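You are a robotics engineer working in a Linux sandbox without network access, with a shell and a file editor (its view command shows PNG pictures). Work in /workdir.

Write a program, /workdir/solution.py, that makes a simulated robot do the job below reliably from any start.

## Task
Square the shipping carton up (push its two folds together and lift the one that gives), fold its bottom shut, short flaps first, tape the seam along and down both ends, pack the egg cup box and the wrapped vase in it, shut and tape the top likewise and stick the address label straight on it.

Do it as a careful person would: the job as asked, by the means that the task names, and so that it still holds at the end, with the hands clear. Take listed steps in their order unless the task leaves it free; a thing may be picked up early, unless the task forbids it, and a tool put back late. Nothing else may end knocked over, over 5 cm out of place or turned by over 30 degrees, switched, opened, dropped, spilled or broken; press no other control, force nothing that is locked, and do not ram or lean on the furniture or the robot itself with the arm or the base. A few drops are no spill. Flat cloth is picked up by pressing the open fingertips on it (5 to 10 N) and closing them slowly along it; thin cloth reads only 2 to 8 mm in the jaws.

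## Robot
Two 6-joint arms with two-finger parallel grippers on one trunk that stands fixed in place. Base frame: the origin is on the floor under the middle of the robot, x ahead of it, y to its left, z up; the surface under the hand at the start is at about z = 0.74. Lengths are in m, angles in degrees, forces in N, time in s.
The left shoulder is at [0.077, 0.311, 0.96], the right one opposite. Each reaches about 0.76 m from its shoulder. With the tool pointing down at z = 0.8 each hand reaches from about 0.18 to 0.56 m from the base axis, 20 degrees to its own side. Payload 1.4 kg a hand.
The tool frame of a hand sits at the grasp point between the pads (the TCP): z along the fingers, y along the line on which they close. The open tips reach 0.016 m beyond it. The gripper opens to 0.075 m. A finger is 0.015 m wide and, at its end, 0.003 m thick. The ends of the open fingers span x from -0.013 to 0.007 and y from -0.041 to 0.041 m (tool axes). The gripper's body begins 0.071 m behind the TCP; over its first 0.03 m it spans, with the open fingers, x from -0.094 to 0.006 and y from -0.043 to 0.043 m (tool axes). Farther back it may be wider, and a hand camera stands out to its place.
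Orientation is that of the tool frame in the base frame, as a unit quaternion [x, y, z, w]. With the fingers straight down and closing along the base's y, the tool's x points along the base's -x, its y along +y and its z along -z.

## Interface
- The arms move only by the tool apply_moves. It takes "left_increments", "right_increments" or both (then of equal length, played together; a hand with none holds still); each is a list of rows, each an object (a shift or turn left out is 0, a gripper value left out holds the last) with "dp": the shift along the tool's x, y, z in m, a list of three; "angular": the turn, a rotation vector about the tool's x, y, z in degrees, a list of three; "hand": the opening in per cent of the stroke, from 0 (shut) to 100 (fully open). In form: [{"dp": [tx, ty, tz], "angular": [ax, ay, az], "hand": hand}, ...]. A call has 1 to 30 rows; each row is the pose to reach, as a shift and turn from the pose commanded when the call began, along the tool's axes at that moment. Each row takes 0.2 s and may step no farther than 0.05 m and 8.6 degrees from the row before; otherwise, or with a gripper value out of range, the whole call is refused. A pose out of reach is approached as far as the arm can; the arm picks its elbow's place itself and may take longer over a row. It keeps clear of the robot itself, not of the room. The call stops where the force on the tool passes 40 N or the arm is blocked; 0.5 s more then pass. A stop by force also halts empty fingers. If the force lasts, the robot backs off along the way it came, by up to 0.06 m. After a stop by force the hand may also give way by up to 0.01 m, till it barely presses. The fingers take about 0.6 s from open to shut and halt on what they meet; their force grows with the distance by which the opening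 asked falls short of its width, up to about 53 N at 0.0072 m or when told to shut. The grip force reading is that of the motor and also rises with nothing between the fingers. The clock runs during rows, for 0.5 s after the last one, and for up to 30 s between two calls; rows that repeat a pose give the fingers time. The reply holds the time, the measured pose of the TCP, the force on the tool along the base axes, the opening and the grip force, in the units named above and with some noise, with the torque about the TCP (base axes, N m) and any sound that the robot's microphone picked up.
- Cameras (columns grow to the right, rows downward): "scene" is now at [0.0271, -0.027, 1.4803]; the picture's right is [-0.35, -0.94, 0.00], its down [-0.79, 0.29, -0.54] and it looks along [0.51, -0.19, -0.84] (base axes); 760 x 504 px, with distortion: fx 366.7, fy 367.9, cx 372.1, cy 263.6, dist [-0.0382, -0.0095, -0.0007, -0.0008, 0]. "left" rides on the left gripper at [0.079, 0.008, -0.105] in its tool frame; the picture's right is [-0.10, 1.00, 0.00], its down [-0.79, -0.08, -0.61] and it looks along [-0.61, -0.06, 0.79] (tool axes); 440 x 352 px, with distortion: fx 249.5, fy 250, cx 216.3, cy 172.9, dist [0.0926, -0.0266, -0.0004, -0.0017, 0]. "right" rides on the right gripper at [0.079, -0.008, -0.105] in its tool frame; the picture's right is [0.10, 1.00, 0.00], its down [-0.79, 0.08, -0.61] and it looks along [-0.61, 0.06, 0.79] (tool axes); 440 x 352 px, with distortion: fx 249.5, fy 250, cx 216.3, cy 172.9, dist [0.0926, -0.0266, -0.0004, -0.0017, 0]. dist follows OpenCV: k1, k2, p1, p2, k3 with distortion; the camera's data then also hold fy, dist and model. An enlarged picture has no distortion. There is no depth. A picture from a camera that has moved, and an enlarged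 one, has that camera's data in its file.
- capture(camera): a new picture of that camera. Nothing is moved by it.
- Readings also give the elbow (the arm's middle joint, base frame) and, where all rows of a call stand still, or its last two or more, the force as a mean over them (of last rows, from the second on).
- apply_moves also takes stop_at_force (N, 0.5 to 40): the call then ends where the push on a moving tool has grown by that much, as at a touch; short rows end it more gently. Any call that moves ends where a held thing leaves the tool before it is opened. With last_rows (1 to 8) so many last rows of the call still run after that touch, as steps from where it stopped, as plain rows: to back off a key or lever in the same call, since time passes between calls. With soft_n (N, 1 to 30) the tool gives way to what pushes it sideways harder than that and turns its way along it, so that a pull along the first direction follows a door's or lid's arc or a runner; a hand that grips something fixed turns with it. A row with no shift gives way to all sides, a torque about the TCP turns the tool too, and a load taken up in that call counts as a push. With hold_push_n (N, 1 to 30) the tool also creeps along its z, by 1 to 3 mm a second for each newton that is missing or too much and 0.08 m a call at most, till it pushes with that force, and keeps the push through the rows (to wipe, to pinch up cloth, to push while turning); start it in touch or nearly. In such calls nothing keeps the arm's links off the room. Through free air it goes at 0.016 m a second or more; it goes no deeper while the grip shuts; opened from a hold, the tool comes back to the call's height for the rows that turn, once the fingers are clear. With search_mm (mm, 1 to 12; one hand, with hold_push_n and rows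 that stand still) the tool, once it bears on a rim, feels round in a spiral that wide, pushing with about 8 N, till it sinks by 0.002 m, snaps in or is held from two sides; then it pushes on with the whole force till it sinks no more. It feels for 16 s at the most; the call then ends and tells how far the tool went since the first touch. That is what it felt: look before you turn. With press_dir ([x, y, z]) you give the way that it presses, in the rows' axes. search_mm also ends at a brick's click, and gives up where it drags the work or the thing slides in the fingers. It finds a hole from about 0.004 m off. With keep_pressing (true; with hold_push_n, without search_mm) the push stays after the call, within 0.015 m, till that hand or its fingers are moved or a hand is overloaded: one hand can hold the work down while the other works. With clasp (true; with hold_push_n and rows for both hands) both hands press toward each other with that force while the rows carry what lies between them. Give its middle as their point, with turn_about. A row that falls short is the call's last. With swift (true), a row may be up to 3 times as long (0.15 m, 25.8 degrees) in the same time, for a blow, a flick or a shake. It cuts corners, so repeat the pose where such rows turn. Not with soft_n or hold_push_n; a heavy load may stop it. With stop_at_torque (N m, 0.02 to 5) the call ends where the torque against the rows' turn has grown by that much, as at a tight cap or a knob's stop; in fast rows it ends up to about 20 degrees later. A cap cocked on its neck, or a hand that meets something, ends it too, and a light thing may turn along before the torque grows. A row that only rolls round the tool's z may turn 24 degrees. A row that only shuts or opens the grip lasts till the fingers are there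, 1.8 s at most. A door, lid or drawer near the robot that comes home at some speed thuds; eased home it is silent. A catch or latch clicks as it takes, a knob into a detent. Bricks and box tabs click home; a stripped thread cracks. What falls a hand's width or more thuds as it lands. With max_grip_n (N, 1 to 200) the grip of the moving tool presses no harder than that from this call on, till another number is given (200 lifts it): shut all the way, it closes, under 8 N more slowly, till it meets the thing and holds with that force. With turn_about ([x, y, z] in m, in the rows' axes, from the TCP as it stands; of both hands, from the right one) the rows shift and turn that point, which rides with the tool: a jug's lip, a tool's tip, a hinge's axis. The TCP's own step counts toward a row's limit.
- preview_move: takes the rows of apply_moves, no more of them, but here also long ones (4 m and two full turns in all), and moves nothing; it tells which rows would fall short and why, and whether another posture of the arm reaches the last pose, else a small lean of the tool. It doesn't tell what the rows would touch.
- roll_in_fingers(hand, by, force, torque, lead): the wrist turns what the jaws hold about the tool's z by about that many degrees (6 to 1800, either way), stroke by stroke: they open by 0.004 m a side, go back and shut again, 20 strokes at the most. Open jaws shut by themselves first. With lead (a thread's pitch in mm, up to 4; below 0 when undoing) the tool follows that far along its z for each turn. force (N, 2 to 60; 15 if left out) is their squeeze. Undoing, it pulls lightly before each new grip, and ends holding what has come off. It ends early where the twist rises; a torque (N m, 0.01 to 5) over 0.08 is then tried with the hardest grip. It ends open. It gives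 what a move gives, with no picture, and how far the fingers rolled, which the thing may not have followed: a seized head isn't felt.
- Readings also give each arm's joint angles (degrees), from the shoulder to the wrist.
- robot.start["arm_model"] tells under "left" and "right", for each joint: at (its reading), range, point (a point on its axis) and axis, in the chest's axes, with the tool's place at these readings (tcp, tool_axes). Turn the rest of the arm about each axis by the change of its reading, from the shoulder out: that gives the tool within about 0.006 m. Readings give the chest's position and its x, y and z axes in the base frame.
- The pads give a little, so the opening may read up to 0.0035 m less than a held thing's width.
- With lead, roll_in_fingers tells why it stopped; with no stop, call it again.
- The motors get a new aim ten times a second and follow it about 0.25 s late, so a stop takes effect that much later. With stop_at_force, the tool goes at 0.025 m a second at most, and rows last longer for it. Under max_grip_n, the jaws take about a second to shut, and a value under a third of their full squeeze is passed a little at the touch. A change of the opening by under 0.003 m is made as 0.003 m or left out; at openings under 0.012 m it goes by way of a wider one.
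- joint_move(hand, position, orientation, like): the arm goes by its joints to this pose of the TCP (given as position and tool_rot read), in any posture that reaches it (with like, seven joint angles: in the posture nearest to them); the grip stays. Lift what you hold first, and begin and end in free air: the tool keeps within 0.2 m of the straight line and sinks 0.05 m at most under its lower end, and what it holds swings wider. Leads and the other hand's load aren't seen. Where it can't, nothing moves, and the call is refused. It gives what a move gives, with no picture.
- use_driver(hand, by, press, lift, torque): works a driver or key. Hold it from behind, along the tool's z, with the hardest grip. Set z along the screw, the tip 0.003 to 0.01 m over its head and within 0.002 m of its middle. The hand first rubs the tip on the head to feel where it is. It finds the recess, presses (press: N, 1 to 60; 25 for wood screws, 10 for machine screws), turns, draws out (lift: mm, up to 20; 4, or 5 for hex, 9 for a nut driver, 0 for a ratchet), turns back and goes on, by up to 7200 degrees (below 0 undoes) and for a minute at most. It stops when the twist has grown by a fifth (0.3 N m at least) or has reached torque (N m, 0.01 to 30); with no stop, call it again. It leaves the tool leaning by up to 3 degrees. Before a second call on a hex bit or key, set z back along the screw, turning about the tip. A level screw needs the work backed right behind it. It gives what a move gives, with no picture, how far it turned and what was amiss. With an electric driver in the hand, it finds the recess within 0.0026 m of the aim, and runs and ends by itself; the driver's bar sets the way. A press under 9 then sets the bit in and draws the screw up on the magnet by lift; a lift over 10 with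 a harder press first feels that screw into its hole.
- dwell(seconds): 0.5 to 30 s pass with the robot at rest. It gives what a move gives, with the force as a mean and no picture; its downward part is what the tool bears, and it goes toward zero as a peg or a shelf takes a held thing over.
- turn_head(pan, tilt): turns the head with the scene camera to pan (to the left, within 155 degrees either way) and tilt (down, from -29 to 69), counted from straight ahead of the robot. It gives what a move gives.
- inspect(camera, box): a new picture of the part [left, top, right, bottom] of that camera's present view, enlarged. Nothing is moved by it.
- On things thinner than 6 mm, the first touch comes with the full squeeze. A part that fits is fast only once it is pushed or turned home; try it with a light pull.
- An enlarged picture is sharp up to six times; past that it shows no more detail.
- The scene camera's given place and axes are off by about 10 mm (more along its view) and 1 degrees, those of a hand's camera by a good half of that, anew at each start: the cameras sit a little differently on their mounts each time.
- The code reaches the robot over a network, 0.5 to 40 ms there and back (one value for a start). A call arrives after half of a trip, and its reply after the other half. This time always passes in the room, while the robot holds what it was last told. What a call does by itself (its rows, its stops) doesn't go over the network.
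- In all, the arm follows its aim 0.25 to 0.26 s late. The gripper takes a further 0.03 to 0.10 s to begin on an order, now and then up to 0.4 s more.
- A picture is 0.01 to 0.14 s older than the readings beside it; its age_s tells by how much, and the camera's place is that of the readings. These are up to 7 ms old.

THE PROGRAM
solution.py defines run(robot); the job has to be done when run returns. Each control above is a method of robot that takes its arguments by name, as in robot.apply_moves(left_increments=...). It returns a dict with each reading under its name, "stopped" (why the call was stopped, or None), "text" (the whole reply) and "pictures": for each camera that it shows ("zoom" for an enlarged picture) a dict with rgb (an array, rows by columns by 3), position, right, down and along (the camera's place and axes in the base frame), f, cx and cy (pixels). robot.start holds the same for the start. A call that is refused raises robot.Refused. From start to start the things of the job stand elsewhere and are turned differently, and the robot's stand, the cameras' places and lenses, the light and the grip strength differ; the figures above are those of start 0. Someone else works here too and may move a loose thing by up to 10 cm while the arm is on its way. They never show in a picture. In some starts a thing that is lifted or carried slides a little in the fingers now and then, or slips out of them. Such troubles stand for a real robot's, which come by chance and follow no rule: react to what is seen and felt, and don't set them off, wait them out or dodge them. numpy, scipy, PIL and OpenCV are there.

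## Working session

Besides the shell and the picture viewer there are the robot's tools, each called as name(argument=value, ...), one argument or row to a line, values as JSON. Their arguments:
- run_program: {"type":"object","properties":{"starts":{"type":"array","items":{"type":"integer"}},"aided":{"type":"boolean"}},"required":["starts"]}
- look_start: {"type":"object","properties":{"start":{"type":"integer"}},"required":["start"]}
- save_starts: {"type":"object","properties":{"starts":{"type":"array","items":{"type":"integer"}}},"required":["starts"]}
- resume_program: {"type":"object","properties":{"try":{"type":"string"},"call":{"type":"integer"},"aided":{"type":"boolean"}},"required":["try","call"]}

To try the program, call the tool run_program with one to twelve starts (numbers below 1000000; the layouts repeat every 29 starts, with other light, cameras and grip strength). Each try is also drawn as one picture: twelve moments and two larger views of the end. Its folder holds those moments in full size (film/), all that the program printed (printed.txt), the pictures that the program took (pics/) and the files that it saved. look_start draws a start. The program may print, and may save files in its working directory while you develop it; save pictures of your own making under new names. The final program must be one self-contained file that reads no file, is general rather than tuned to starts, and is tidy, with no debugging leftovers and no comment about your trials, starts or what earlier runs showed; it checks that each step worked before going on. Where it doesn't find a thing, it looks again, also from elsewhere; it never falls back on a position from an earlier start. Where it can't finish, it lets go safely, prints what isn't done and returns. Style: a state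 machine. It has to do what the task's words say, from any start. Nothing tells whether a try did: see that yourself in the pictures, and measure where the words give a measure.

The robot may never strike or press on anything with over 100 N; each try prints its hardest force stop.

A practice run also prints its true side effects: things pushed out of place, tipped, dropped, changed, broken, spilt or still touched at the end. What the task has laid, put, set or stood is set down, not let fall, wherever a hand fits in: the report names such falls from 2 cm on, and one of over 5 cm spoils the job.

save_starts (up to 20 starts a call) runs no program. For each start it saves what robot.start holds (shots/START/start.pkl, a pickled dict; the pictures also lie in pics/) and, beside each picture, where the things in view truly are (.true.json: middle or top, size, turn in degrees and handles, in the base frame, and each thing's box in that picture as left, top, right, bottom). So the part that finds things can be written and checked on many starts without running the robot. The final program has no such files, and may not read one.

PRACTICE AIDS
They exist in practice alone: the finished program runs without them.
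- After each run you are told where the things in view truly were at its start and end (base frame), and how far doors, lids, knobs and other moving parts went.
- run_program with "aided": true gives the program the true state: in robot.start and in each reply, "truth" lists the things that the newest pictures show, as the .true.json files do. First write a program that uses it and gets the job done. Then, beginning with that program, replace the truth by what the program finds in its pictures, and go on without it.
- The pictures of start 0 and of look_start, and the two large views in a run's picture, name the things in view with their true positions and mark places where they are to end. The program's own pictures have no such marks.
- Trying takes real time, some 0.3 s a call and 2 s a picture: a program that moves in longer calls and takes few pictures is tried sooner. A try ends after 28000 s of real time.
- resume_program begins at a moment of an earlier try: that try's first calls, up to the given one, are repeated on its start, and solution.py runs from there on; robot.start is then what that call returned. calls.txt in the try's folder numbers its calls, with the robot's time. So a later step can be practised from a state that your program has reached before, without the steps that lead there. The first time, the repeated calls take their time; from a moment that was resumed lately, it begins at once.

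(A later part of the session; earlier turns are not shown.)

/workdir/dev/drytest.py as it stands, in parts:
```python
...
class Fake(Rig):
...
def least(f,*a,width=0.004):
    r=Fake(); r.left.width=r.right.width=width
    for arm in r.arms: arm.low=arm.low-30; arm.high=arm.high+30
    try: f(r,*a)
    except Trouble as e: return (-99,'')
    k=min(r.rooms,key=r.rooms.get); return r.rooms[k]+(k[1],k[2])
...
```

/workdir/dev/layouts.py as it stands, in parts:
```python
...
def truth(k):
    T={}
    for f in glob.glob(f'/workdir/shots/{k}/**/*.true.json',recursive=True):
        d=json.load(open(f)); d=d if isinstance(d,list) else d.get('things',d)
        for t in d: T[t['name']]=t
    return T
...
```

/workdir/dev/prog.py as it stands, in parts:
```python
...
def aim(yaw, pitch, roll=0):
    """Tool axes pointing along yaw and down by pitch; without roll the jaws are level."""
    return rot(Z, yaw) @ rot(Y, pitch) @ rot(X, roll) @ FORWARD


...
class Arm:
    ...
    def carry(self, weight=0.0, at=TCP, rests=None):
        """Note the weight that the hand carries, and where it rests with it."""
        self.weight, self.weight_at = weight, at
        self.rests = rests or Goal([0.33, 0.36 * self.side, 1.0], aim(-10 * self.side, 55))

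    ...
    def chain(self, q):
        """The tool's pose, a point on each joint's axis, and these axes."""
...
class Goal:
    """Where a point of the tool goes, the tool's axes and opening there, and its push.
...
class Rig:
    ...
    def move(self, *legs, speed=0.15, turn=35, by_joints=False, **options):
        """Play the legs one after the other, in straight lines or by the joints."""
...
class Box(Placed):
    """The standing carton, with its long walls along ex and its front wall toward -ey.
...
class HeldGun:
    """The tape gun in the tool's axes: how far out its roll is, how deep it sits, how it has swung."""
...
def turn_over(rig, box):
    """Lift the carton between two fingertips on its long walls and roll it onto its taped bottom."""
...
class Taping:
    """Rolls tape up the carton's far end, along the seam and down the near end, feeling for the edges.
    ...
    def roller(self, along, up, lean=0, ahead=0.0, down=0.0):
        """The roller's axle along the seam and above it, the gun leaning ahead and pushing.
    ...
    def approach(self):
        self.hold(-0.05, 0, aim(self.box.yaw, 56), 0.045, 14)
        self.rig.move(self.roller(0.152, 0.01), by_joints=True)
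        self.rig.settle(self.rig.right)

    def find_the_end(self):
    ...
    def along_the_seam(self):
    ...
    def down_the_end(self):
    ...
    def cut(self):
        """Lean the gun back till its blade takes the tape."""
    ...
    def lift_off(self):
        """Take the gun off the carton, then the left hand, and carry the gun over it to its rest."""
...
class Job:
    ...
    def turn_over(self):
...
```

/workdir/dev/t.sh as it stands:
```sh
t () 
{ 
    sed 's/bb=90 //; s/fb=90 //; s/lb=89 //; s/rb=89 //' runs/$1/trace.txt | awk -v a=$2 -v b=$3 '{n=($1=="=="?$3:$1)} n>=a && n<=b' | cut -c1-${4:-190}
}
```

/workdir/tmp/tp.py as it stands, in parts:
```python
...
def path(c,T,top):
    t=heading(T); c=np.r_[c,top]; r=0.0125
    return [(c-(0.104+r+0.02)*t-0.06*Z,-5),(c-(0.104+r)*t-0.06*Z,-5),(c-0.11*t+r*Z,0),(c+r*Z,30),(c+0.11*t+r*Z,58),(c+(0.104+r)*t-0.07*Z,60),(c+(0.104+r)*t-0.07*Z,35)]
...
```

View /workdir/tmp/c.png

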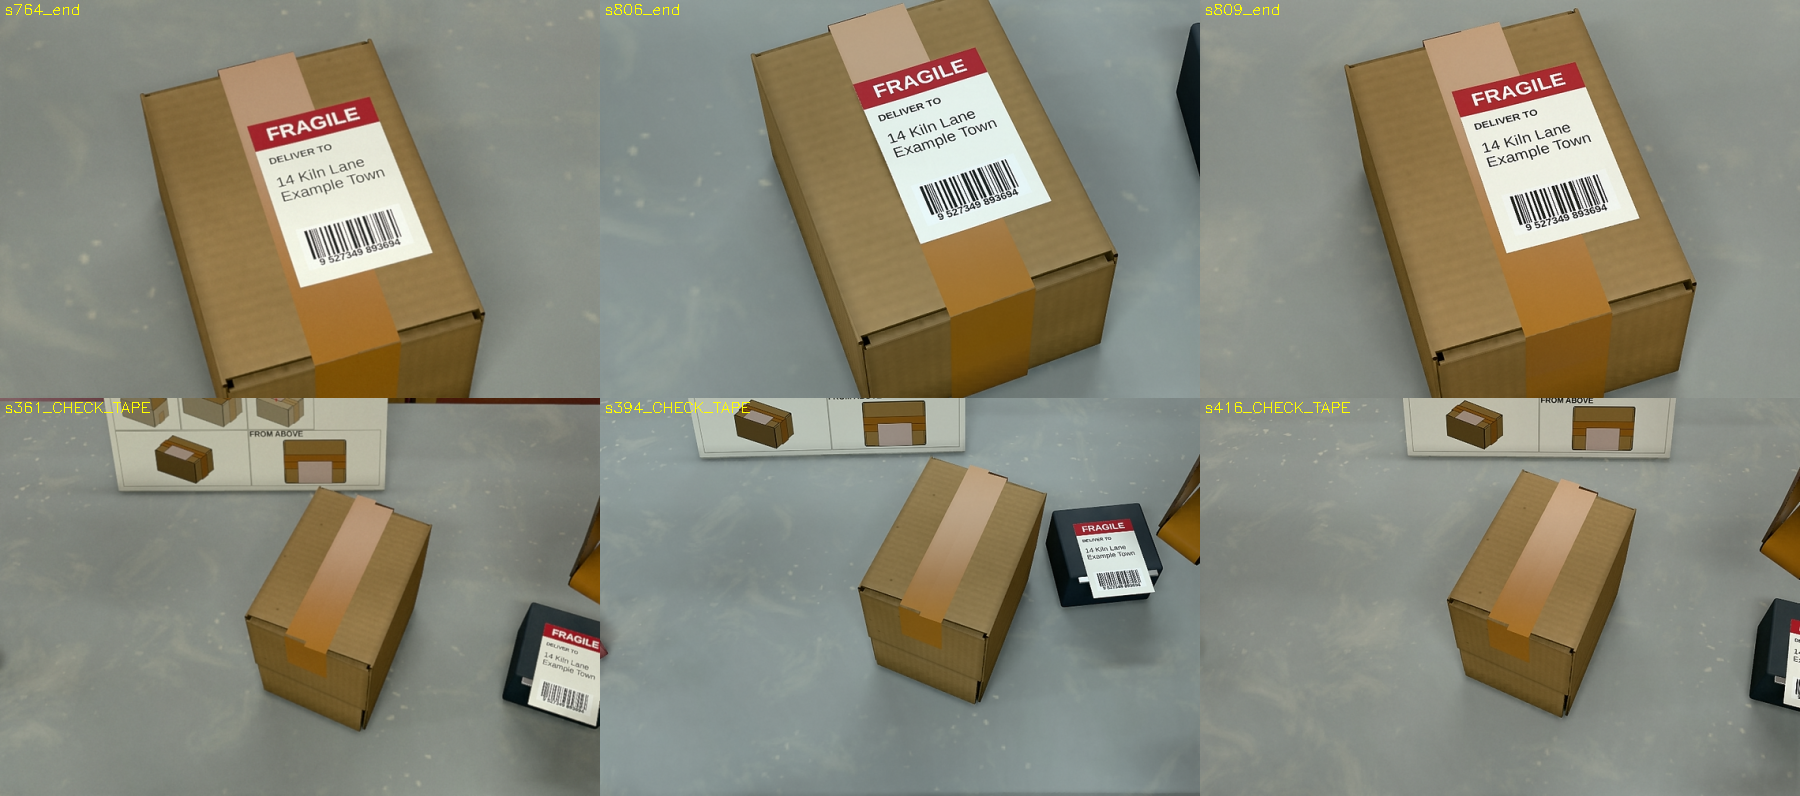

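```bash
cd /workdir; cat dev/src/50_wares.py; . dev/t.sh; t 128_start18 39 141 135 | grep -v "aside\|recover"
```

```text
# ------------------------------------------------------------------------- skills: calibrating

def calibrate(rig, eyes, flat):
    """Show the flat carton to each camera and the fingertips to the head; True if all agrees."""
    sightings = Calibration(eyes, flat)
    sightings.add_carton(eyes.look(flat.centre, 0.65))
    for arm in rig.arms:
        for turn in (25, -35):
            yaw = yaw_of(flat.centre - arm.base) + turn * arm.side
            views = [Goal(at_height(flat.centre - back * heading(yaw), 0.99),
                          aim(yaw, atan2(0.35, back + 0.08) + 24), 0)
                     for back in (0.2, 0.26, 0.14, 0.32, 0.08, 0.38, 0.02)]
            rig.fly({arm: arm.first_in_reach(views)})
            picture = eyes.picture(arm)
            sightings.add_carton(picture)
            sightings.add_tip(picture, arm)
        rig.rest(arm)
    for spots in ([(0.45, 0.13, 0.97), (0.45, -0.11, 0.97)], [(0.36, 0.14, 0.86), (0.34, -0.07, 0.87)],
                  [(0.57, 0.14, 0.86), (0.56, -0.06, 0.87)], [(0.42, 0.48, 0.86), (0.52, -0.3, 0.95)]):
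        rig.fly({arm: Goal(spot, aim(yaw_of(spot - arm.base) - 45 * arm.side, 20, 90 * arm.side), at=TIP)
                 for arm, spot in zip(rig.arms, spots)})
        for arm in rig.arms:
            sightings.add_tip(eyes.look(arm.at(TIP), 0.2), arm)
    agreed = sightings.solve()
    rig.wait(0.5)
    for arm in rig.arms:
        arm.stay()
    rig.rest()
    return agreed


# ------------------------------------------------------------------------------ skills: the wares

class Grasp:
    """A grip across a ware: `along` from its middle, leaning back along it and tilted across it."""

    def __init__(self, ware, lean, tilt, along):
        self.ware, self.lean, self.tilt, self.along = ware, lean, tilt, along
        self.loose, self.firm = ware.size[1] + 0.014, abs(tilt) <= 20

    def goal(self, centre, yaw, up=0.0, width=None, tilt=None, down=0):
        """The hand's goal for the ware at this place; the lower fingertip keeps off the table."""
        tilt = self.tilt if tilt is None else tilt
        lowest = 0.005 + ((width or self.loose) / 2 + 0.003) * abs(sin(tilt)) + 0.007 * sin(self.lean)
        up += max(-0.008, lowest - self.ware.size[2] / 2)
        return Goal(centre + self.along * heading(yaw) + up * Z,
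                    rot(heading(yaw), tilt) @ aim(yaw, 90 - self.lean), width, -down * Z, TIP)


def plan_grasp(arm, item):
    """The most upright grasp of the item that the arm reaches, and the yaw of the hand."""
    choices = itertools.product(range(0, 46, 5), range(-44, 45, 4), (0, -0.02, 0.02))
    for choice in sorted(choices, key=lambda choice: choice[0] + 3 * abs(choice[1]) + 700 * abs(choice[2])):
        grasp = Grasp(item.ware, *choice)
        for yaw in sorted((item.yaw, item.yaw + 180), key=lambda yaw: abs(wrap(yaw))):
            goals = grasp.goal(item.centre, yaw), hover(grasp.goal(item.centre, yaw))
            if all(arm.room(goal.point, goal.axes, TIP) >= 4 for goal in goals):
                return grasp, yaw
    raise Trouble(f"the {item.ware.name} is out of reach")


def hover(goal, width=OPEN):
    return Goal(goal.point + goal.axes @ (0.02, 0, -0.11), goal.axes, width, at=TIP)


def seek(rig, eyes, ware):
    """Find a ware with the head's camera, or else with that of the left hand."""
    arm = rig.left
    rig.aside(arm)
    try:
        return eyes.find_item(ware)
    except Trouble:
        for spot in np.array([(0.27, 0.6, 1), (0.42, 0.47, 1), (0.45, 0.27, 1), (0.38, 0.05, 1)]):
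            rig.fly({arm: Goal(spot, aim(yaw_of(spot - arm.base), 70), OPEN)})
            seen = eyes.item_under(arm, Item(ware, *spot[:2], 0))
            if seen:
                return seen
        raise


def take_hold(rig, eyes, item):
    """Close the left hand on the item, after checking from above it that it still lies there."""
    arm = rig.left
    rig.relax()
    for _ in range(4):
        grasp, yaw = plan_grasp(arm, item)
        rig.fly({arm: hover(grasp.goal(item.centre, yaw))})
        rig.settle(arm)
        seen = eyes.item_under(arm, item)
        if not seen:
            seen = seek(rig, eyes, item.ware)
            rig.fly({arm: hover(grasp.goal(item.centre, yaw))})
        if norm(seen.point - item.point) < 0.015 and abs(wrap(seen.yaw - yaw, 180)) < 6:
            break
        item = seen
    else:
        raise Trouble(f"the {item.ware.name} keeps moving")
    centre = (item.centre + seen.centre) / 2
    above = grasp.goal(centre, yaw, width=OPEN)
    above.point = above.point - 0.045 * above.axes[:, 2]
    rig.move({arm: above}, speed=0.1)
    rig.settle(arm)
    rig.track({arm: grasp.goal(centre, yaw, width=OPEN)}, speed=0.05)
    if arm.lag() @ arm.axes[:, 2] > 0.015:
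        raise Trouble(f"the fingers landed on the {item.ware.name}")
    rig.move({arm: grasp.goal(centre, yaw, width=grasp.loose)})
    rig.settle(arm)
    rig.jaws(arm, 0, force=20 if grasp.firm else 6)
    check_held(arm, item.ware)
    return grasp


def lift(rig, grasp):
    arm = rig.left
    arm.carry(1)
    rig.move({arm: hover(Goal(arm.aimed(TIP), arm.wanted[1]), None)}, speed=0.1)
    check_held(arm, grasp.ware)


def draw_nearer(rig):
    """Slide what the left hand holds toward its shoulder and let go of it."""
    arm = rig.left
    way = unit((arm.base - arm.position) * (1, 1, 0))
    rig.track(*[{arm: Goal(arm.aimed() + far * way, push=0.7 * way - Z)} for far in (0.03, 0.06, 0.09)],
              speed=0.05, bearing=True)
    rig.jaws(arm, OPEN)
    rig.relax()
    rig.move({arm: hover(Goal(arm.aimed(TIP), arm.wanted[1]))}, speed=0.1)


def check_held(arm, ware):
    if not ware.size[2] - 0.008 < arm.width < OPEN - 0.004:
        raise Trouble(f"the {ware.name} is not in the hand")


def set_down(rig, grasp, place):
    """Lay the held ware on the table as `place` lies."""
    arm = rig.left

    def over(up, **more):
        return {arm: grasp.goal(place.centre, place.yaw, up, tilt=grasp.tilt / 2, **more)}

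    rig.fly(over(0.09))
    check_held(arm, grasp.ware)
    rig.track(over(0.025), speed=0.1)
    arm.carry()
    rig.track(over(0, down=1), speed=0.04)
    rig.jaws(arm, OPEN)
    rig.move({arm: hover(over(0)[arm])}, speed=0.1)


def lay_in(rig, grasp, box, side):
    """Lay the held ware on the carton's floor, along the long wall on this side.

    The hand comes upright on the way down: only so does it fit between the short flaps.
    """
    arm, (_, width, high) = rig.left, grasp.ware.size

    def over(up, forward=0):
        part = np.clip((0.2 - up) / 0.12, 0, 1)
        across = side * part * (0.06 - width / 2 - 0.15 * max(up - 0.025, 0))
        return {arm: Goal(box.at(0, across, 0.019 + high / 2 + up),
                          rot(box.ex, 11 * side * part) @ aim(box.yaw, 74 + 18 * part + forward))}

    rig.fly({arm: Goal([0.38, 0.38, 1.0], aim(box.yaw, 74))}, over(0.215))
    rig.settle(arm)
    check_held(arm, grasp.ware)
    for up in (0.14, 0.08, 0.05, 0.025, 0):
        rig.track(over(up), speed=0.08 if up > 0.06 else 0.04)
        if arm.lag()[2] < -0.012:
            break
    if arm.position[2] > TABLE + 0.1:
        raise Trouble(f"the {grasp.ware.name} does not go down into the carton")
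    arm.carry()
    rig.move({arm: Goal(arm.aimed() - 0.004 * side * box.ey, width=arm.width + 0.011)}, max_grip_n=200)
    for forward in (0, 5, 8):
        rig.move(over(0.05, forward), speed=0.05)
        if arm.lag()[2] < 0.009:
            break
        rig.move(over(up, forward), speed=0.05)
    rig.move(over(0.08), over(0.14), over(0.19), speed=0.1)


== CLEAR 39
40 seek:1293 | l [0.207,0.561,0.996] d[-3,1,-4] r1 F[-1,0,-1] w0.0
42 find_item ([0.459, 0.146], 3) egg cup box err [1.0, -0.0] 0.1
43 seek:1293 | l [0.207,0.561,0.996] d[-3,1,-4] r1 F[0,-1,-1] w0.0
45 find_item ([0.613, 0.172], 82) wrapped vase err [0.0, -1.0] -0.8
46 take_hold:1311 | l [0.436,0.144,0.866] d[-3,-1,1] r0 F[-3,1,0] w75.0
47 take_hold:1312 | l [0.438,0.144,0.882] d[-1,-1,1] r0 F[-2,0,-1] w75.0
48 item_under ([0.456, 0.148], 2) egg cup box err [-2.0, 2.0] -0.9
49 take_hold:1325 | l [0.456,0.149,0.797] d[-2,2,-3] r1 F[-1,0,0] w75.0
50 take_hold:1326 | l [0.46,0.148,0.813] d[3,1,-3] r0 F[2,0,0] w75.0
51 take_hold:1326 | l [0.457,0.147,0.816] d[-1,0,0] r0 F[3,-1,-1] w75.0
52 take_hold:1327 | l [0.462,0.145,0.761] d[4,-2,6] r1 F[0,-1,1] w75.0
53 take_hold:1330 | l [0.463,0.144,0.759] d[5,-3,4] r2 F[0,0,2] w67.9
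54 take_hold:1331 | l [0.456,0.147,0.772] d[-1,0,1] r0 F[-1,0,1] w67.9
55 take_hold:1332 | l [0.451,0.149,0.769] d[-6,2,-2] r1 F[0,0,1] w0.0
== CLEAR 62
63 seek:1293 | l [0.211,0.559,0.998] d[1,-1,-2] r1 F[0,0,-1] w0.0
65 find_item ([0.52, 0.222], 6) egg cup box err [1.0, 0.0] 0.9
66 seek:1293 | l [0.211,0.56,0.998] d[1,0,-2] r1 F[-1,-2,0] w0.0
68 find_item ([0.615, 0.173], 80) wrapped vase err [2.0, -0.0] -3.1
69 take_hold:1311 | l [0.496,0.221,0.865] d[-3,1,0] r0 F[-3,0,0] w74.5
70 take_hold:1312 | l [0.5,0.219,0.883] d[1,-1,2] r0 F[-4,2,-1] w74.5
71 item_under ([0.515, 0.224], 5) egg cup box err [-4.0, 2.0] -0.2
72 take_hold:1325 | l [0.514,0.223,0.798] d[-4,0,-2] r1 F[-2,0,1] w74.5
73 take_hold:1326 | l [0.525,0.222,0.821] d[8,-1,5] r2 F[-3,0,0] w74.5
74 take_hold:1326 | l [0.518,0.223,0.815] d[0,0,-1] r0 F[0,-1,0] w74.5
75 take_hold:1327 | l [0.519,0.224,0.753] d[2,1,-2] r1 F[1,0,1] w74.5
76 take_hold:1330 | l [0.519,0.224,0.752] d[2,1,-3] r1 F[-2,0,0] w68.1
77 take_hold:1331 | l [0.519,0.223,0.771] d[2,0,0] r0 F[-4,0,1] w68.1
78 take_hold:1332 | l [0.519,0.223,0.771] d[1,0,0] r0 F[-2,0,2] w53.2
79 lift:1340 | l [0.5,0.222,0.855] d[3,1,-10] r1 F[0,0,-2] w53.2
80 set_down:1367 | l [0.306,0.581,0.841] d[-4,1,-4] r1 F[1,2,-2] w53.2
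81 set_down:1369 | l [0.312,0.581,0.782] d[2,1,2] r1 F[0,0,0] w53.2
82 set_down:1371 | l [0.313,0.583,0.756] d[3,3,1] r1 F[0,1,1] w53.2
83 set_down:1372 | l [0.313,0.582,0.772] d[3,2,1] r1 F[0,-1,1] w75.0
84 set_down:1373 | l [0.299,0.568,0.867] d[4,1,2] r1 F[0,-1,-1] w75.0
85 item_under ([0.309, 0.582], 39) egg cup box err [-7.0, -1.0] -0.2
== CLEAR 87
88 seek:1293 | l [0.209,0.557,1.008] d[-1,-3,8] r1 F[0,0,1] w75.0
90 find_item ([0.613, 0.172], 82) wrapped vase err [0.0, -1.0] -0.9
91 take_hold:1311 | l [0.584,0.154,0.863] d[-3,-2,1] r1 F[-3,0,-1] w75.0
92 take_hold:1312 | l [0.585,0.155,0.879] d[0,-1,1] r0 F[-4,0,-1] w75.0
93 item_under ([0.614, 0.17], 82) wrapped vase err [1.0, -3.0] -0.9
94 take_hold:1325 | l [0.601,0.173,0.794] d[-3,0,-4] r1 F[-1,0,0] w75.0
95 take_hold:1326 | l [0.601,0.173,0.811] d[0,0,-3] r0 F[0,0,-1] w75.0
96 take_hold:1327 | l [0.614,0.171,0.758] d[0,0,4] r0 F[-4,1,1] w75.0
97 take_hold:1330 | l [0.616,0.172,0.759] d[3,0,5] r1 F[-4,0,0] w60.0
98 take_hold:1331 | l [0.614,0.172,0.774] d[4,0,5] r1 F[0,0,1] w60.0
99 take_hold:1331 | l [0.61,0.172,0.768] d[0,0,-2] r0 F[0,1,0] w60.0
100 take_hold:1332 | l [0.61,0.172,0.767] d[0,0,-3] r0 F[0,1,3] w46.6
101 lift:1340 | l [0.593,0.157,0.86] d[0,0,0] r0 F[2,0,0] w34.7
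== CLEAR 109
110 set_down:1367 | l [0.417,0.487,0.842] d[-3,-3,-2] r1 F[-2,-2,-1] w0.0
== CLEAR 116
117 seek:1293 | l [0.208,0.559,0.995] d[-2,-1,-5] r1 F[-1,-1,-1] w0.0
119 find_item ([0.615, 0.16], 78) wrapped vase err [2.0, -0.0] -2.9
120 take_hold:1311 | l [0.586,0.144,0.862] d[-3,-1,1] r1 F[-4,0,-1] w75.0
121 item_under ([0.614, 0.158], 79) wrapped vase err [1.0, -2.0] -1.5
122 take_hold:1325 | l [0.6,0.162,0.796] d[-6,2,-2] r1 F[-1,0,1] w75.0
123 take_hold:1326 | l [0.607,0.16,0.82] d[5,-1,6] r1 F[-3,-1,0] w75.0
124 take_hold:1326 | l [0.606,0.16,0.819] d[4,-1,5] r1 F[-2,0,0] w75.0
125 take_hold:1326 | l [0.601,0.161,0.813] d[-1,0,-1] r0 F[-2,0,0] w75.0
126 take_hold:1327 | l [0.614,0.159,0.753] d[0,0,-1] r0 F[-4,1,1] w75.0
127 take_hold:1330 | l [0.618,0.158,0.754] d[4,0,0] r0 F[-3,1,0] w59.5
128 take_hold:1331 | l [0.617,0.159,0.772] d[5,0,2] r1 F[1,0,0] w59.5
129 take_hold:1331 | l [0.611,0.16,0.762] d[0,0,-7] r0 F[3,-1,0] w59.5
130 take_hold:1331 | l [0.608,0.16,0.768] d[-3,1,-2] r1 F[-1,0,0] w59.7
131 take_hold:1332 | l [0.603,0.162,0.769] d[-8,3,-1] r2 F[-2,0,-1] w46.5
132 lift:1340 | l [0.581,0.15,0.847] d[-7,6,-15] r3 F[0,-1,-2] w46.4
133 set_down:1367 | l [0.41,0.487,0.838] d[-10,-3,-6] r3 F[2,3,-1] w46.0
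134 set_down:1369 | l [0.419,0.49,0.781] d[-1,0,2] r1 F[0,0,0] w45.7
135 set_down:1371 | l [0.421,0.49,0.756] d[1,0,2] r1 F[0,1,2] w45.7
136 set_down:1372 | l [0.419,0.493,0.772] d[1,2,2] r1 F[0,0,0] w74.8
137 set_down:1373 | l [0.401,0.484,0.864] d[4,-2,1] r1 F[0,0,-1] w74.8
138 item_under ([0.418, 0.491], 39) wrapped vase err [-6.0, -1.0] -0.8
139 clear:2266 | l [0.327,0.359,1.005] d[-3,-1,5] r1 F[1,0,2] w74.8 | r [0.33,-0.36,1.0] d[0,0,0] r0 F[0,0,2] w0.0
== DRAW_IN 141
```

```bash
cd /workdir; cat tmp/dry1.py; sed -n 1,60p dev/drytest.py; . dev/t.sh; t 128_start23 245 322 135 | grep "gun_in_hand\|find_gun\|==\|:1836"; t 128_start23 420 440 200; grep -h "gun_in_hand" runs/128*/trace.txt
```

```text
import sys; sys.path.insert(0,'dev')
from drytest import *
rest=Goal(np.array([0.46,-0.27,1.15]),aim(42,0))
def tape(r,b,held):
    r.sounds=collections.Counter(); r.right.carry(3.7,np.array([0.085,-0.018,0.005]),rest); r.rest()
    T=Taping(r,b,held); T.approach(); T.find_the_end(); r.move(T.roller(0.116,0.0125,0,4)); r.move(T.roller(0.083,0.0125)); T.along_the_seam(); r.move(T.roller(-0.118,0.0,55,-4)); T.top=0; T.down_the_end(); T.cut(); T.lift_off()
for high in (0.179,0.11):
  for sw in (0,-11,9):
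    for x,y,yaw in ((0.445,-0.005,-24),(0.465,-0.015,-29),(0.425,0.01,-19)):
      print(high,sw,yaw,end=' '); t(tape,Box(x,y,yaw,high),HeldGun(0.1,-0.01,sw))
"run the skills against an ideal robot, print least joint room per source line"
import sys,traceback,collections; sys.path.insert(0,'/workdir/dev')
import prog
from prog import *
class Fake(Rig):
    def __init__(s):
        s.left,s.right=s.arms=Arm('left'),Arm('right'); s.sounds='snap'; s.rooms=collections.OrderedDict()
        for a in s.arms: a.joints=a.solve(np.array([0.33,0.36*a.side,1.0]),aim(-10*a.side,55)); a.reading=(None,a.joints); a.sent=a.joints; a.stay(); a.position,a.axes=a.wanted; a.width=0.004; a.lo,a.hi=a.low,a.high
    def call(s,*a,**k): return {}
    def heard(s,x): return True
    def _send(s,commands,options):
        f=[f for f in traceback.extract_stack() if f.filename.endswith('prog.py') and f.lineno>Path.row.__code__.co_firstlineno+20]
        for a,rows in commands.items():
            for q,w in rows:
                m=np.r_[q-a.lo,a.hi-q,q[2]-26,max(69+a.side*q[0],35-q[1])]
                if f:
                    k=(f[-1].name,f[-1].lineno,a.name[0]); s.rooms[k]=min(s.rooms.get(k,(99,'')),(round(m.min()),'0- 1- 2- 3- 4- 5- 0+ 1+ 2+ 3+ 4+ 5+ E B'.split()[m.argmin()]))
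            a.sent=rows[-1][0]; a.position,a.axes=a.wanted; a.joints=a.solve(*a.wanted)
    def report(s,below=8):
        print('  ',[(k,v) for k,v in s.rooms.items() if v[0]<below]); s.rooms.clear()
def least(f,*a,width=0.004):
    r=Fake(); r.left.width=r.right.width=width
    for arm in r.arms: arm.low=arm.low-30; arm.high=arm.high+30
    try: f(r,*a)
    except Trouble as e: return (-99,'')
    k=min(r.rooms,key=r.rooms.get); return r.rooms[k]+(k[1],k[2])
def t(f,*a,width=0.004):
    r=Fake(); r.left.width=r.right.width=width
    try: f(r,*a)
    except Trouble as e: print('TROUBLE',e,[x.lineno for x in traceback.extract_tb(e.__traceback__)][1:3])
    print(f.__name__,end=''); r.report()
== TAKE_GUN 245
248 find_gun ([0.689, -0.258], -82) err [-8.0, 4.0] -0.4
== TAKE_GUN 261
264 find_gun ([0.652, -0.254], -87) err [-6.0, 4.0] -0.4
277 lift_gun:1836 | r [0.692,-0.348,0.766] d[3,-1,0] r1 F[3,-1,3] w36.0
281 gun_in_hand False [  0.1    -0.009 -12.392]true out 0.100 deep -0.009 swing -13
282 gun_in_hand False [  0.098  -0.009 -12.535]true out 0.099 deep -0.010 swing -14
== TAKE_GUN 298
301 find_gun ([0.676, -0.25], -95) err [-7.0, 5.0] -0.1
315 lift_gun:1836 | r [0.703,-0.349,0.766] d[3,-1,0] r1 F[2,0,3] w36.0
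319 gun_in_hand False [ 0.094 -0.01   0.681]true out 0.096 deep -0.010 swing 1
== SET_GUN 321
420 swing:1680 | l [0.403,0.207,0.871] d[-1,-4,2] r1 F[0,2,0] w0.0 | r [0.457,0.07,0.871] d[1,1,2] r1 F[-1,-4,0] w0.0
421 swing:1680 | l [0.404,0.208,0.871] d[0,-3,2] r1 F[-2,2,-1] w0.0 | r [0.455,0.069,0.871] d[-1,1,2] r1 F[-1,-4,0] w0.0
422 swing:1681 | l [0.402,0.236,0.873] d[6,1,4] r1 F[2,1,-1] w0.0 | r [0.461,0.043,0.865] d[-4,-1,-4] r1 F[2,1,0] w0.0
423 swing:1683 | l [0.393,0.26,0.972] d[7,1,3] r2 F[0,0,0] w0.0 | r [0.475,0.023,0.964] d[2,2,-5] r1 F[0,0,0] w0.0
424 swing:1684 | l [0.33,0.357,1.0] d[0,-3,0] r1 F[0,0,-1] w0.0 | r [0.327,-0.359,1.004] d[-3,1,4] r0 F[1,0,0] w0.0
425 find_box ([0.431, 0.138], 19) skew -2 flaps [94.0, 93.0, 83.0, 83.0] err [-3.0, 0.0] -0.1 lb=91 lw=87 rb=90 front [0.455, 0.069, 0.864] 19/90
426 turn_over:1705 | l [0.388,0.258,0.932] d[-1,2,-8] r2 F[0,1,1] w0.0 | r [0.469,0.018,0.934] d[-3,-2,-6] r2 F[-2,-1,0] w0.0
427 turn_over:1706 | l [0.402,0.222,0.84] d[1,0,-6] r1 F[0,0,2] w0.0 | r [0.461,0.054,0.843] d[0,0,-3] r1 F[-2,0,1] w0.0
428 turn_over:1707 | l [0.4,0.239,0.855] d[5,2,7] r2 F[1,-1,-2] w0.0
429 turn_over:1707 | l [0.395,0.238,0.849] d[1,1,1] r1 F[1,-1,1] w0.0
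430 turn_over:1708 | l [0.402,0.207,0.844] d[-5,-2,-2] r2 F[-2,9,0] w0.0 | r [0.455,0.073,0.853] d[-1,5,7] r1 F[4,-8,1] w0.0
432 turn_over:1709 | l [0.408,0.21,0.832] d[2,2,2] r1 F[-2,7,0] w0.0 | r [0.448,0.07,0.831] d[-8,3,1] r1 F[-1,-7,0] w0.0
433 turn_over:1711 | l [0.403,0.23,0.815] d[3,3,0] r1 F[0,0,0] w0.0 | r [0.453,0.058,0.816] d[-9,10,1] r1 F[-1,1,1] w0.0
434 turn_over:1713 | l [0.39,0.255,0.943] d[0,0,3] r1 F[1,2,-1] w0.0 | r [0.47,0.02,0.939] d[-2,0,-1] r2 F[2,1,0] w0.0
435 turn_over:1714 | l [0.331,0.36,1.0] d[1,0,0] r1 F[-1,0,-1] w0.0 | r [0.329,-0.359,1.006] d[-1,1,6] r1 F[1,0,0] w0.0
== TURN_OVER 437
438 find_box ([0.429, 0.138], 19) skew 1 flaps [93.0, 90.0, 84.0, 85.0] err [-4.0, -1.0] -0.4 lw=87 front [0.46, 0.072, 0.795] -161/90
439 stands_open False True
284 gun_in_hand False [ 0.103 -0.008  7.998]true out 0.098 deep -0.008 swing 7
296 gun_in_hand False [ 0.105 -0.006  8.4  ]true out 0.097 deep -0.007 swing 8
363 gun_in_hand False [ 0.102 -0.01   8.462]true out 0.098 deep -0.010 swing 8
597 gun_in_hand False [ 0.101 -0.01   2.816]true out 0.100 deep -0.010 swing 2
608 gun_in_hand False [ 0.109 -0.008  2.873]true out 0.099 deep -0.008 swing 3
670 gun_in_hand False [ 0.1   -0.011  3.115]true out 0.100 deep -0.011 swing 3
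338 gun_in_hand False [ 0.098 -0.014  9.047]true out 0.095 deep -0.011 swing 10
339 gun_in_hand False [ 0.1   -0.013  8.983]true out 0.095 deep -0.011 swing 9
397 gun_in_hand False [ 0.099 -0.013 10.214]true out 0.095 deep -0.011 swing 11
398 gun_in_hand False [ 0.099 -0.013 10.157]true out 0.096 deep -0.011 swing 11
340 gun_in_hand False [ 0.095 -0.01   2.227]true out 0.092 deep -0.009 swing 3
350 gun_in_hand False [ 0.097 -0.007  2.685]true out 0.094 deep -0.007 swing 3
418 gun_in_hand False [ 0.094 -0.011  2.288]true out 0.092 deep -0.010 swing 3
615 gun_in_hand False [ 0.096 -0.012  6.015]true out 0.095 deep -0.011 swing 7
624 gun_in_hand False [ 0.101 -0.011  6.321]true out 0.097 deep -0.010 swing 7
688 gun_in_hand False [ 0.097 -0.013  5.924]true out 0.095 deep -0.012 swing 6
281 gun_in_hand False [  0.1    -0.009 -12.392]true out 0.100 deep -0.009 swing -13
282 gun_in_hand False [  0.098  -0.009 -12.535]true out 0.099 deep -0.010 swing -14
319 gun_in_hand False [ 0.094 -0.01   0.681]true out 0.096 deep -0.010 swing 1
331 gun_in_hand False [ 0.104 -0.011 -0.096]true out 0.099 deep -0.010 swing 0
396 gun_in_hand False [ 0.102 -0.012 -1.344]true out 0.103 deep -0.012 swing -2
640 gun_in_hand False [ 0.093 -0.01   4.613]true out 0.095 deep -0.010 swing 4
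652 gun_in_hand False [ 0.101 -0.01   4.123]true out 0.095 deep -0.009 swing 4
713 gun_in_hand False [ 0.093 -0.012  4.962]true out 0.096 deep -0.011 swing 5
```

```bash
cd /workdir; cat > tmp/dry2.py <<'EOF'
import sys; sys.path.insert(0,'dev')
from drytest import *
rest=Goal(np.array([0.46,-0.27,1.15]),aim(42,0))
def tape(r,b,held):
    r.sounds=collections.Counter(); r.right.carry(3.7,np.array([0.085,-0.018,0.005]),rest); r.rest()
    T=Taping(r,b,held); T.approach(); T.find_the_end(); r.move(T.roller(0.116,0.0125,0,4)); r.move(T.roller(0.083,0.0125)); T.along_the_seam(); r.move(T.roller(-0.118,0.0,55,-4)); T.top=0; T.down_the_end(); T.cut(); T.lift_off()
for high in (0.179,0.11):
  for sw in (-20,-16,-12,-8,0,5,9,12,15):
      print(high,sw,[least(tape,Box(x,y,yaw,high),HeldGun(0.1,-0.01,sw)) for x,y,yaw in ((0.445,-0.005,-24),(0.465,-0.015,-29),(0.425,0.01,-19))])
EOF
python3 tmp/dry2.py; grep -n "" dev/prog.py | sed -n '1935,1950p'
```

```text
0.179 -20 [(-99, ''), (-99, ''), (-99, '')]
0.179 -16 [(-99, ''), (-2, 'E', 1956, 'r'), (-99, '')]
0.179 -12 [(12, '0+', 2036, 'r'), (10, 'E', 1935, 'l'), (9, '0+', 2036, 'r')]
0.179 -8 [(13, '0+', 2036, 'r'), (10, 'E', 1935, 'l'), (10, '0+', 2036, 'r')]
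0.179 0 [(16, '0+', 2036, 'r'), (10, 'E', 1935, 'l'), (12, '0+', 2036, 'r')]
0.179 5 [(18, '0+', 2036, 'r'), (10, 'E', 1935, 'l'), (15, '0+', 2036, 'r')]
0.179 9 [(20, '0+', 2036, 'r'), (10, 'E', 1935, 'l'), (17, '0+', 2036, 'r')]
0.179 12 [(21, '0+', 2036, 'r'), (10, 'E', 1935, 'l'), (18, '0+', 2036, 'r')]
0.179 15 [(15, '3-', 1963, 'r'), (10, 'E', 1935, 'l'), (14, '3-', 1963, 'r')]
0.11 -20 [(11, '0+', 2036, 'r'), (12, 'B', 1921, 'r'), (7, '0+', 2036, 'r')]
0.11 -16 [(12, '0+', 2036, 'r'), (12, 'B', 1921, 'r'), (8, '0+', 2036, 'r')]
0.11 -12 [(12, '0+', 2036, 'r'), (11, 'B', 1921, 'r'), (9, '0+', 2036, 'r')]
0.11 -8 [(13, '0+', 2036, 'r'), (11, 'B', 1921, 'r'), (10, '0+', 2036, 'r')]
0.11 0 [(9, '3-', 1921, 'r'), (9, 'B', 1921, 'r'), (7, '3-', 1921, 'r')]
0.11 5 [(8, '3-', 1921, 'r'), (9, 'B', 1921, 'r'), (6, '3-', 1921, 'r')]
0.11 9 [(10, '3-', 2014, 'r'), (11, '3-', 2014, 'r'), (9, '3-', 2014, 'r')]
0.11 12 [(6, '3-', 2014, 'r'), (7, '3-', 2014, 'r'), (4, '3-', 2014, 'r')]
0.11 15 [(1, '3-', 2014, 'r'), (2, '3-', 2014, 'r'), (0, '3-', 2014, 'r')]
1935:        rig.go(arm, point + 0.075 * Z, axes, width, at=TIP)
1936:        rig.track({arm: Goal(point + 0.04 * Z, at=TIP)})
1937:        rig.settle(arm)
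1938:        self.holding = force
1939:        rig.move({arm: Goal(point + 0.015 * Z, at=TIP)}, {arm: Goal(point, push=-force * Z, at=TIP)}, speed=0.04)
1940:
1941:    def braced(self, force):
1942:        """The left hand holding the carton down and pushing it along the seam, against the roller."""
1943:        return {self.rig.left: Goal(push=force * self.box.ex - self.holding * Z, at=TIP)}
1944:
1945:    def hold_again(self):
1946:        self.holding = min(self.holding, 9)
1947:        self.rig.move(self.braced(0))
1948:
1949:    def unhold(self):
1950:        arm, self.holding = self.rig.left, 0
```

```bash
cd /workdir; cat dev/layouts.py | head -20; cat > tmp/dry3.py <<'EOF'
import sys; sys.path.insert(0,'dev')
from drytest import *
for x in (0.38,0.41,0.43):
  for y in (0.14,0.17,0.2):
    for yaw in (10,20,30):
      b=Box(x,y,yaw,0.179)
      print(x,y,yaw,least(turn_over,b),least(swing,Box(0.445,-0.005,-24,0.179),b,3),end=' | ')
      r=Fake(); pts=[]
      send=r._send
      def s(c,o):
          for q,w in c.get(r.right,[]): pts.append(r.right.chain(q)[1][3:5])
          send(c,o)
      r._send=s
      try: turn_over(r,b)
      except Trouble: pass
      p=np.array(pts); i=p[:,1,2].argmin(); print(p[i].round(3).tolist())
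from layouts import truth
for k in range(29):
    t=truth(k); f=t.get('label feeder'); 
    if f and f['centre'][1]>-0.27: print(k,f['centre'],f['yaw'],f.get('size'))
EOF
python3 tmp/dry3.py
```

```text
import sys,json,glob; sys.path.insert(0,'/workdir/dev')
from prog import *
def truth(k):
    T={}
    for f in glob.glob(f'/workdir/shots/{k}/**/*.true.json',recursive=True):
        d=json.load(open(f)); d=d if isinstance(d,list) else d.get('things',d)
        for t in d: T[t['name']]=t
    return T
if __name__=='__main__':
  L=Arm('left')
  for k in range(29):
    T=truth(k); out=[]
    for w in(EGG_BOX,VASE):
        t=T.get(w.name)
        if not t: out.append('   none'); continue
        c=np.array(t['centre']); best=None
        for tilt in sorted(range(-44,45,4),key=abs):
            for lam in range(0,46,5):
                for yaw in(t['yaw'],t['yaw']+180):
                    M=rot(heading(yaw),tilt)@aim(yaw,90-lam)
0.38 0.14 10 (-29, '5+', 1706, 'l') (22, '3+', 1676, 'l') | [[0.379, -0.128, 0.853], [0.438, -0.095, 0.823]]
0.38 0.14 20 (4, '2+', 1706, 'l') (22, '3+', 1676, 'l') | [[0.418, -0.109, 0.858], [0.472, -0.08, 0.816]]
0.38 0.14 30 (-2, '2+', 1706, 'l') (16, '2+', 1681, 'l') | [[0.456, -0.085, 0.856], [0.501, -0.061, 0.802]]
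0.38 0.17 10 (-29, '5+', 1706, 'l') (22, '3+', 1676, 'l') | [[0.385, -0.098, 0.857], [0.443, -0.063, 0.827]]
0.38 0.17 20 (-3, '3-', 1708, 'l') (22, '3+', 1676, 'l') | [[0.408, -0.087, 0.84], [0.466, -0.051, 0.812]]
0.38 0.17 30 (-1, '2+', 1708, 'l') (18, '2+', 1681, 'l') | [[0.484, -0.08, 0.872], [0.522, -0.06, 0.811]]
0.38 0.2 10 (-29, '5+', 1705, 'l') (22, '3+', 1676, 'l') | [[0.4, -0.086, 0.862], [0.456, -0.051, 0.829]]
0.38 0.2 20 (-29, '5+', 1706, 'l') (22, '3+', 1676, 'l') | [[0.41, -0.059, 0.843], [0.466, -0.019, 0.816]]
0.38 0.2 30 (-14, '3-', 1708, 'l') (21, '2+', 1680, 'l') | [[0.488, -0.057, 0.871], [0.527, -0.035, 0.813]]
0.41 0.14 10 (-3, '5+', 1706, 'l') (22, '3+', 1676, 'l') | [[0.404, -0.125, 0.85], [0.464, -0.094, 0.821]]
0.41 0.14 20 (8, '4-', 1711, 'l') (22, '3+', 1676, 'l') | [[0.449, -0.104, 0.861], [0.501, -0.077, 0.816]]
0.41 0.14 30 (2, '4+', 1708, 'r') (19, 'E', 1683, 'r') | [[0.483, -0.082, 0.852], [0.528, -0.058, 0.799]]
0.41 0.17 10 (-29, '5+', 1706, 'l') (22, '3+', 1676, 'l') | [[0.41, -0.095, 0.856], [0.469, -0.061, 0.826]]
0.41 0.17 20 (4, '4-', 1709, 'l') (22, '3+', 1676, 'l') | [[0.444, -0.078, 0.855], [0.499, -0.046, 0.817]]
0.41 0.17 30 (-5, '5+', 1705, 'l') (11, 'E', 1683, 'r') | [[0.513, -0.08, 0.87], [0.55, -0.062, 0.808]]
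0.41 0.2 10 (-29, '5+', 1705, 'l') (22, '3+', 1676, 'l') | [[0.43, -0.084, 0.864], [0.486, -0.051, 0.829]]
0.41 0.2 20 (-29, '5+', 1706, 'l') (22, '3+', 1676, 'l') | [[0.435, -0.056, 0.839], [0.493, -0.018, 0.813]]
0.41 0.2 30 (5, '2+', 1706, 'l') (-99, '') | [[0.51, -0.054, 0.867], [0.552, -0.031, 0.811]]
0.43 0.14 10 (1, '4-', 1711, 'l') (22, '3+', 1676, 'l') | [[0.419, -0.123, 0.847], [0.481, -0.093, 0.819]]
0.43 0.14 20 (9, '4-', 1711, 'l') (22, '3+', 1676, 'l') | [[0.469, -0.1, 0.863], [0.52, -0.075, 0.816]]
0.43 0.14 30 (1, '4+', 1708, 'r') (-1, 'E', 1683, 'r') | [[0.498, -0.081, 0.846], [0.546, -0.057, 0.796]]
0.43 0.17 10 (-29, '5+', 1705, 'l') (22, '3+', 1676, 'l') | [[0.425, -0.094, 0.853], [0.485, -0.061, 0.824]]
0.43 0.17 20 (6, '4-', 1709, 'l') (22, '3+', 1676, 'l') | [[0.464, -0.075, 0.857], [0.519, -0.045, 0.817]]
0.43 0.17 30 (-1, '5+', 1705, 'l') (-99, '') | [[0.521, -0.085, 0.857], [0.566, -0.064, 0.802]]
0.43 0.2 10 (-29, '5+', 1706, 'l') (22, '3+', 1676, 'l') | [[0.446, -0.084, 0.863], [0.503, -0.052, 0.828]]
0.43 0.2 20 (1, '4-', 1708, 'l') (22, '3+', 1676, 'l') | [[0.454, -0.053, 0.84], [0.512, -0.016, 0.813]]
0.43 0.2 30 (6, '4+', 1709, 'r') (-99, '') | [[0.518, -0.066, 0.849], [0.569, -0.04, 0.802]]
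3 [0.478, -0.253, 0.777] -94.0 [0.12, 0.118, 0.075]
4 [0.37, -0.268, 0.777] -122.0 [0.12, 0.118, 0.075]
12 [0.416, -0.269, 0.777] -117.0 [0.12, 0.118, 0.075]
21 [0.376, -0.26, 0.777] -73.0 [0.12, 0.118, 0.075]
23 [0.523, -0.209, 0.777] -84.0 [0.12, 0.118, 0.075]
26 [0.515, -0.227, 0.777] -92.0 [0.12, 0.118, 0.075]
27 [0.412, -0.262, 0.777] -86.0 [0.12, 0.118, 0.075]
28 [0.372, -0.253, 0.777] -71.0 [0.12, 0.118, 0.075]
```

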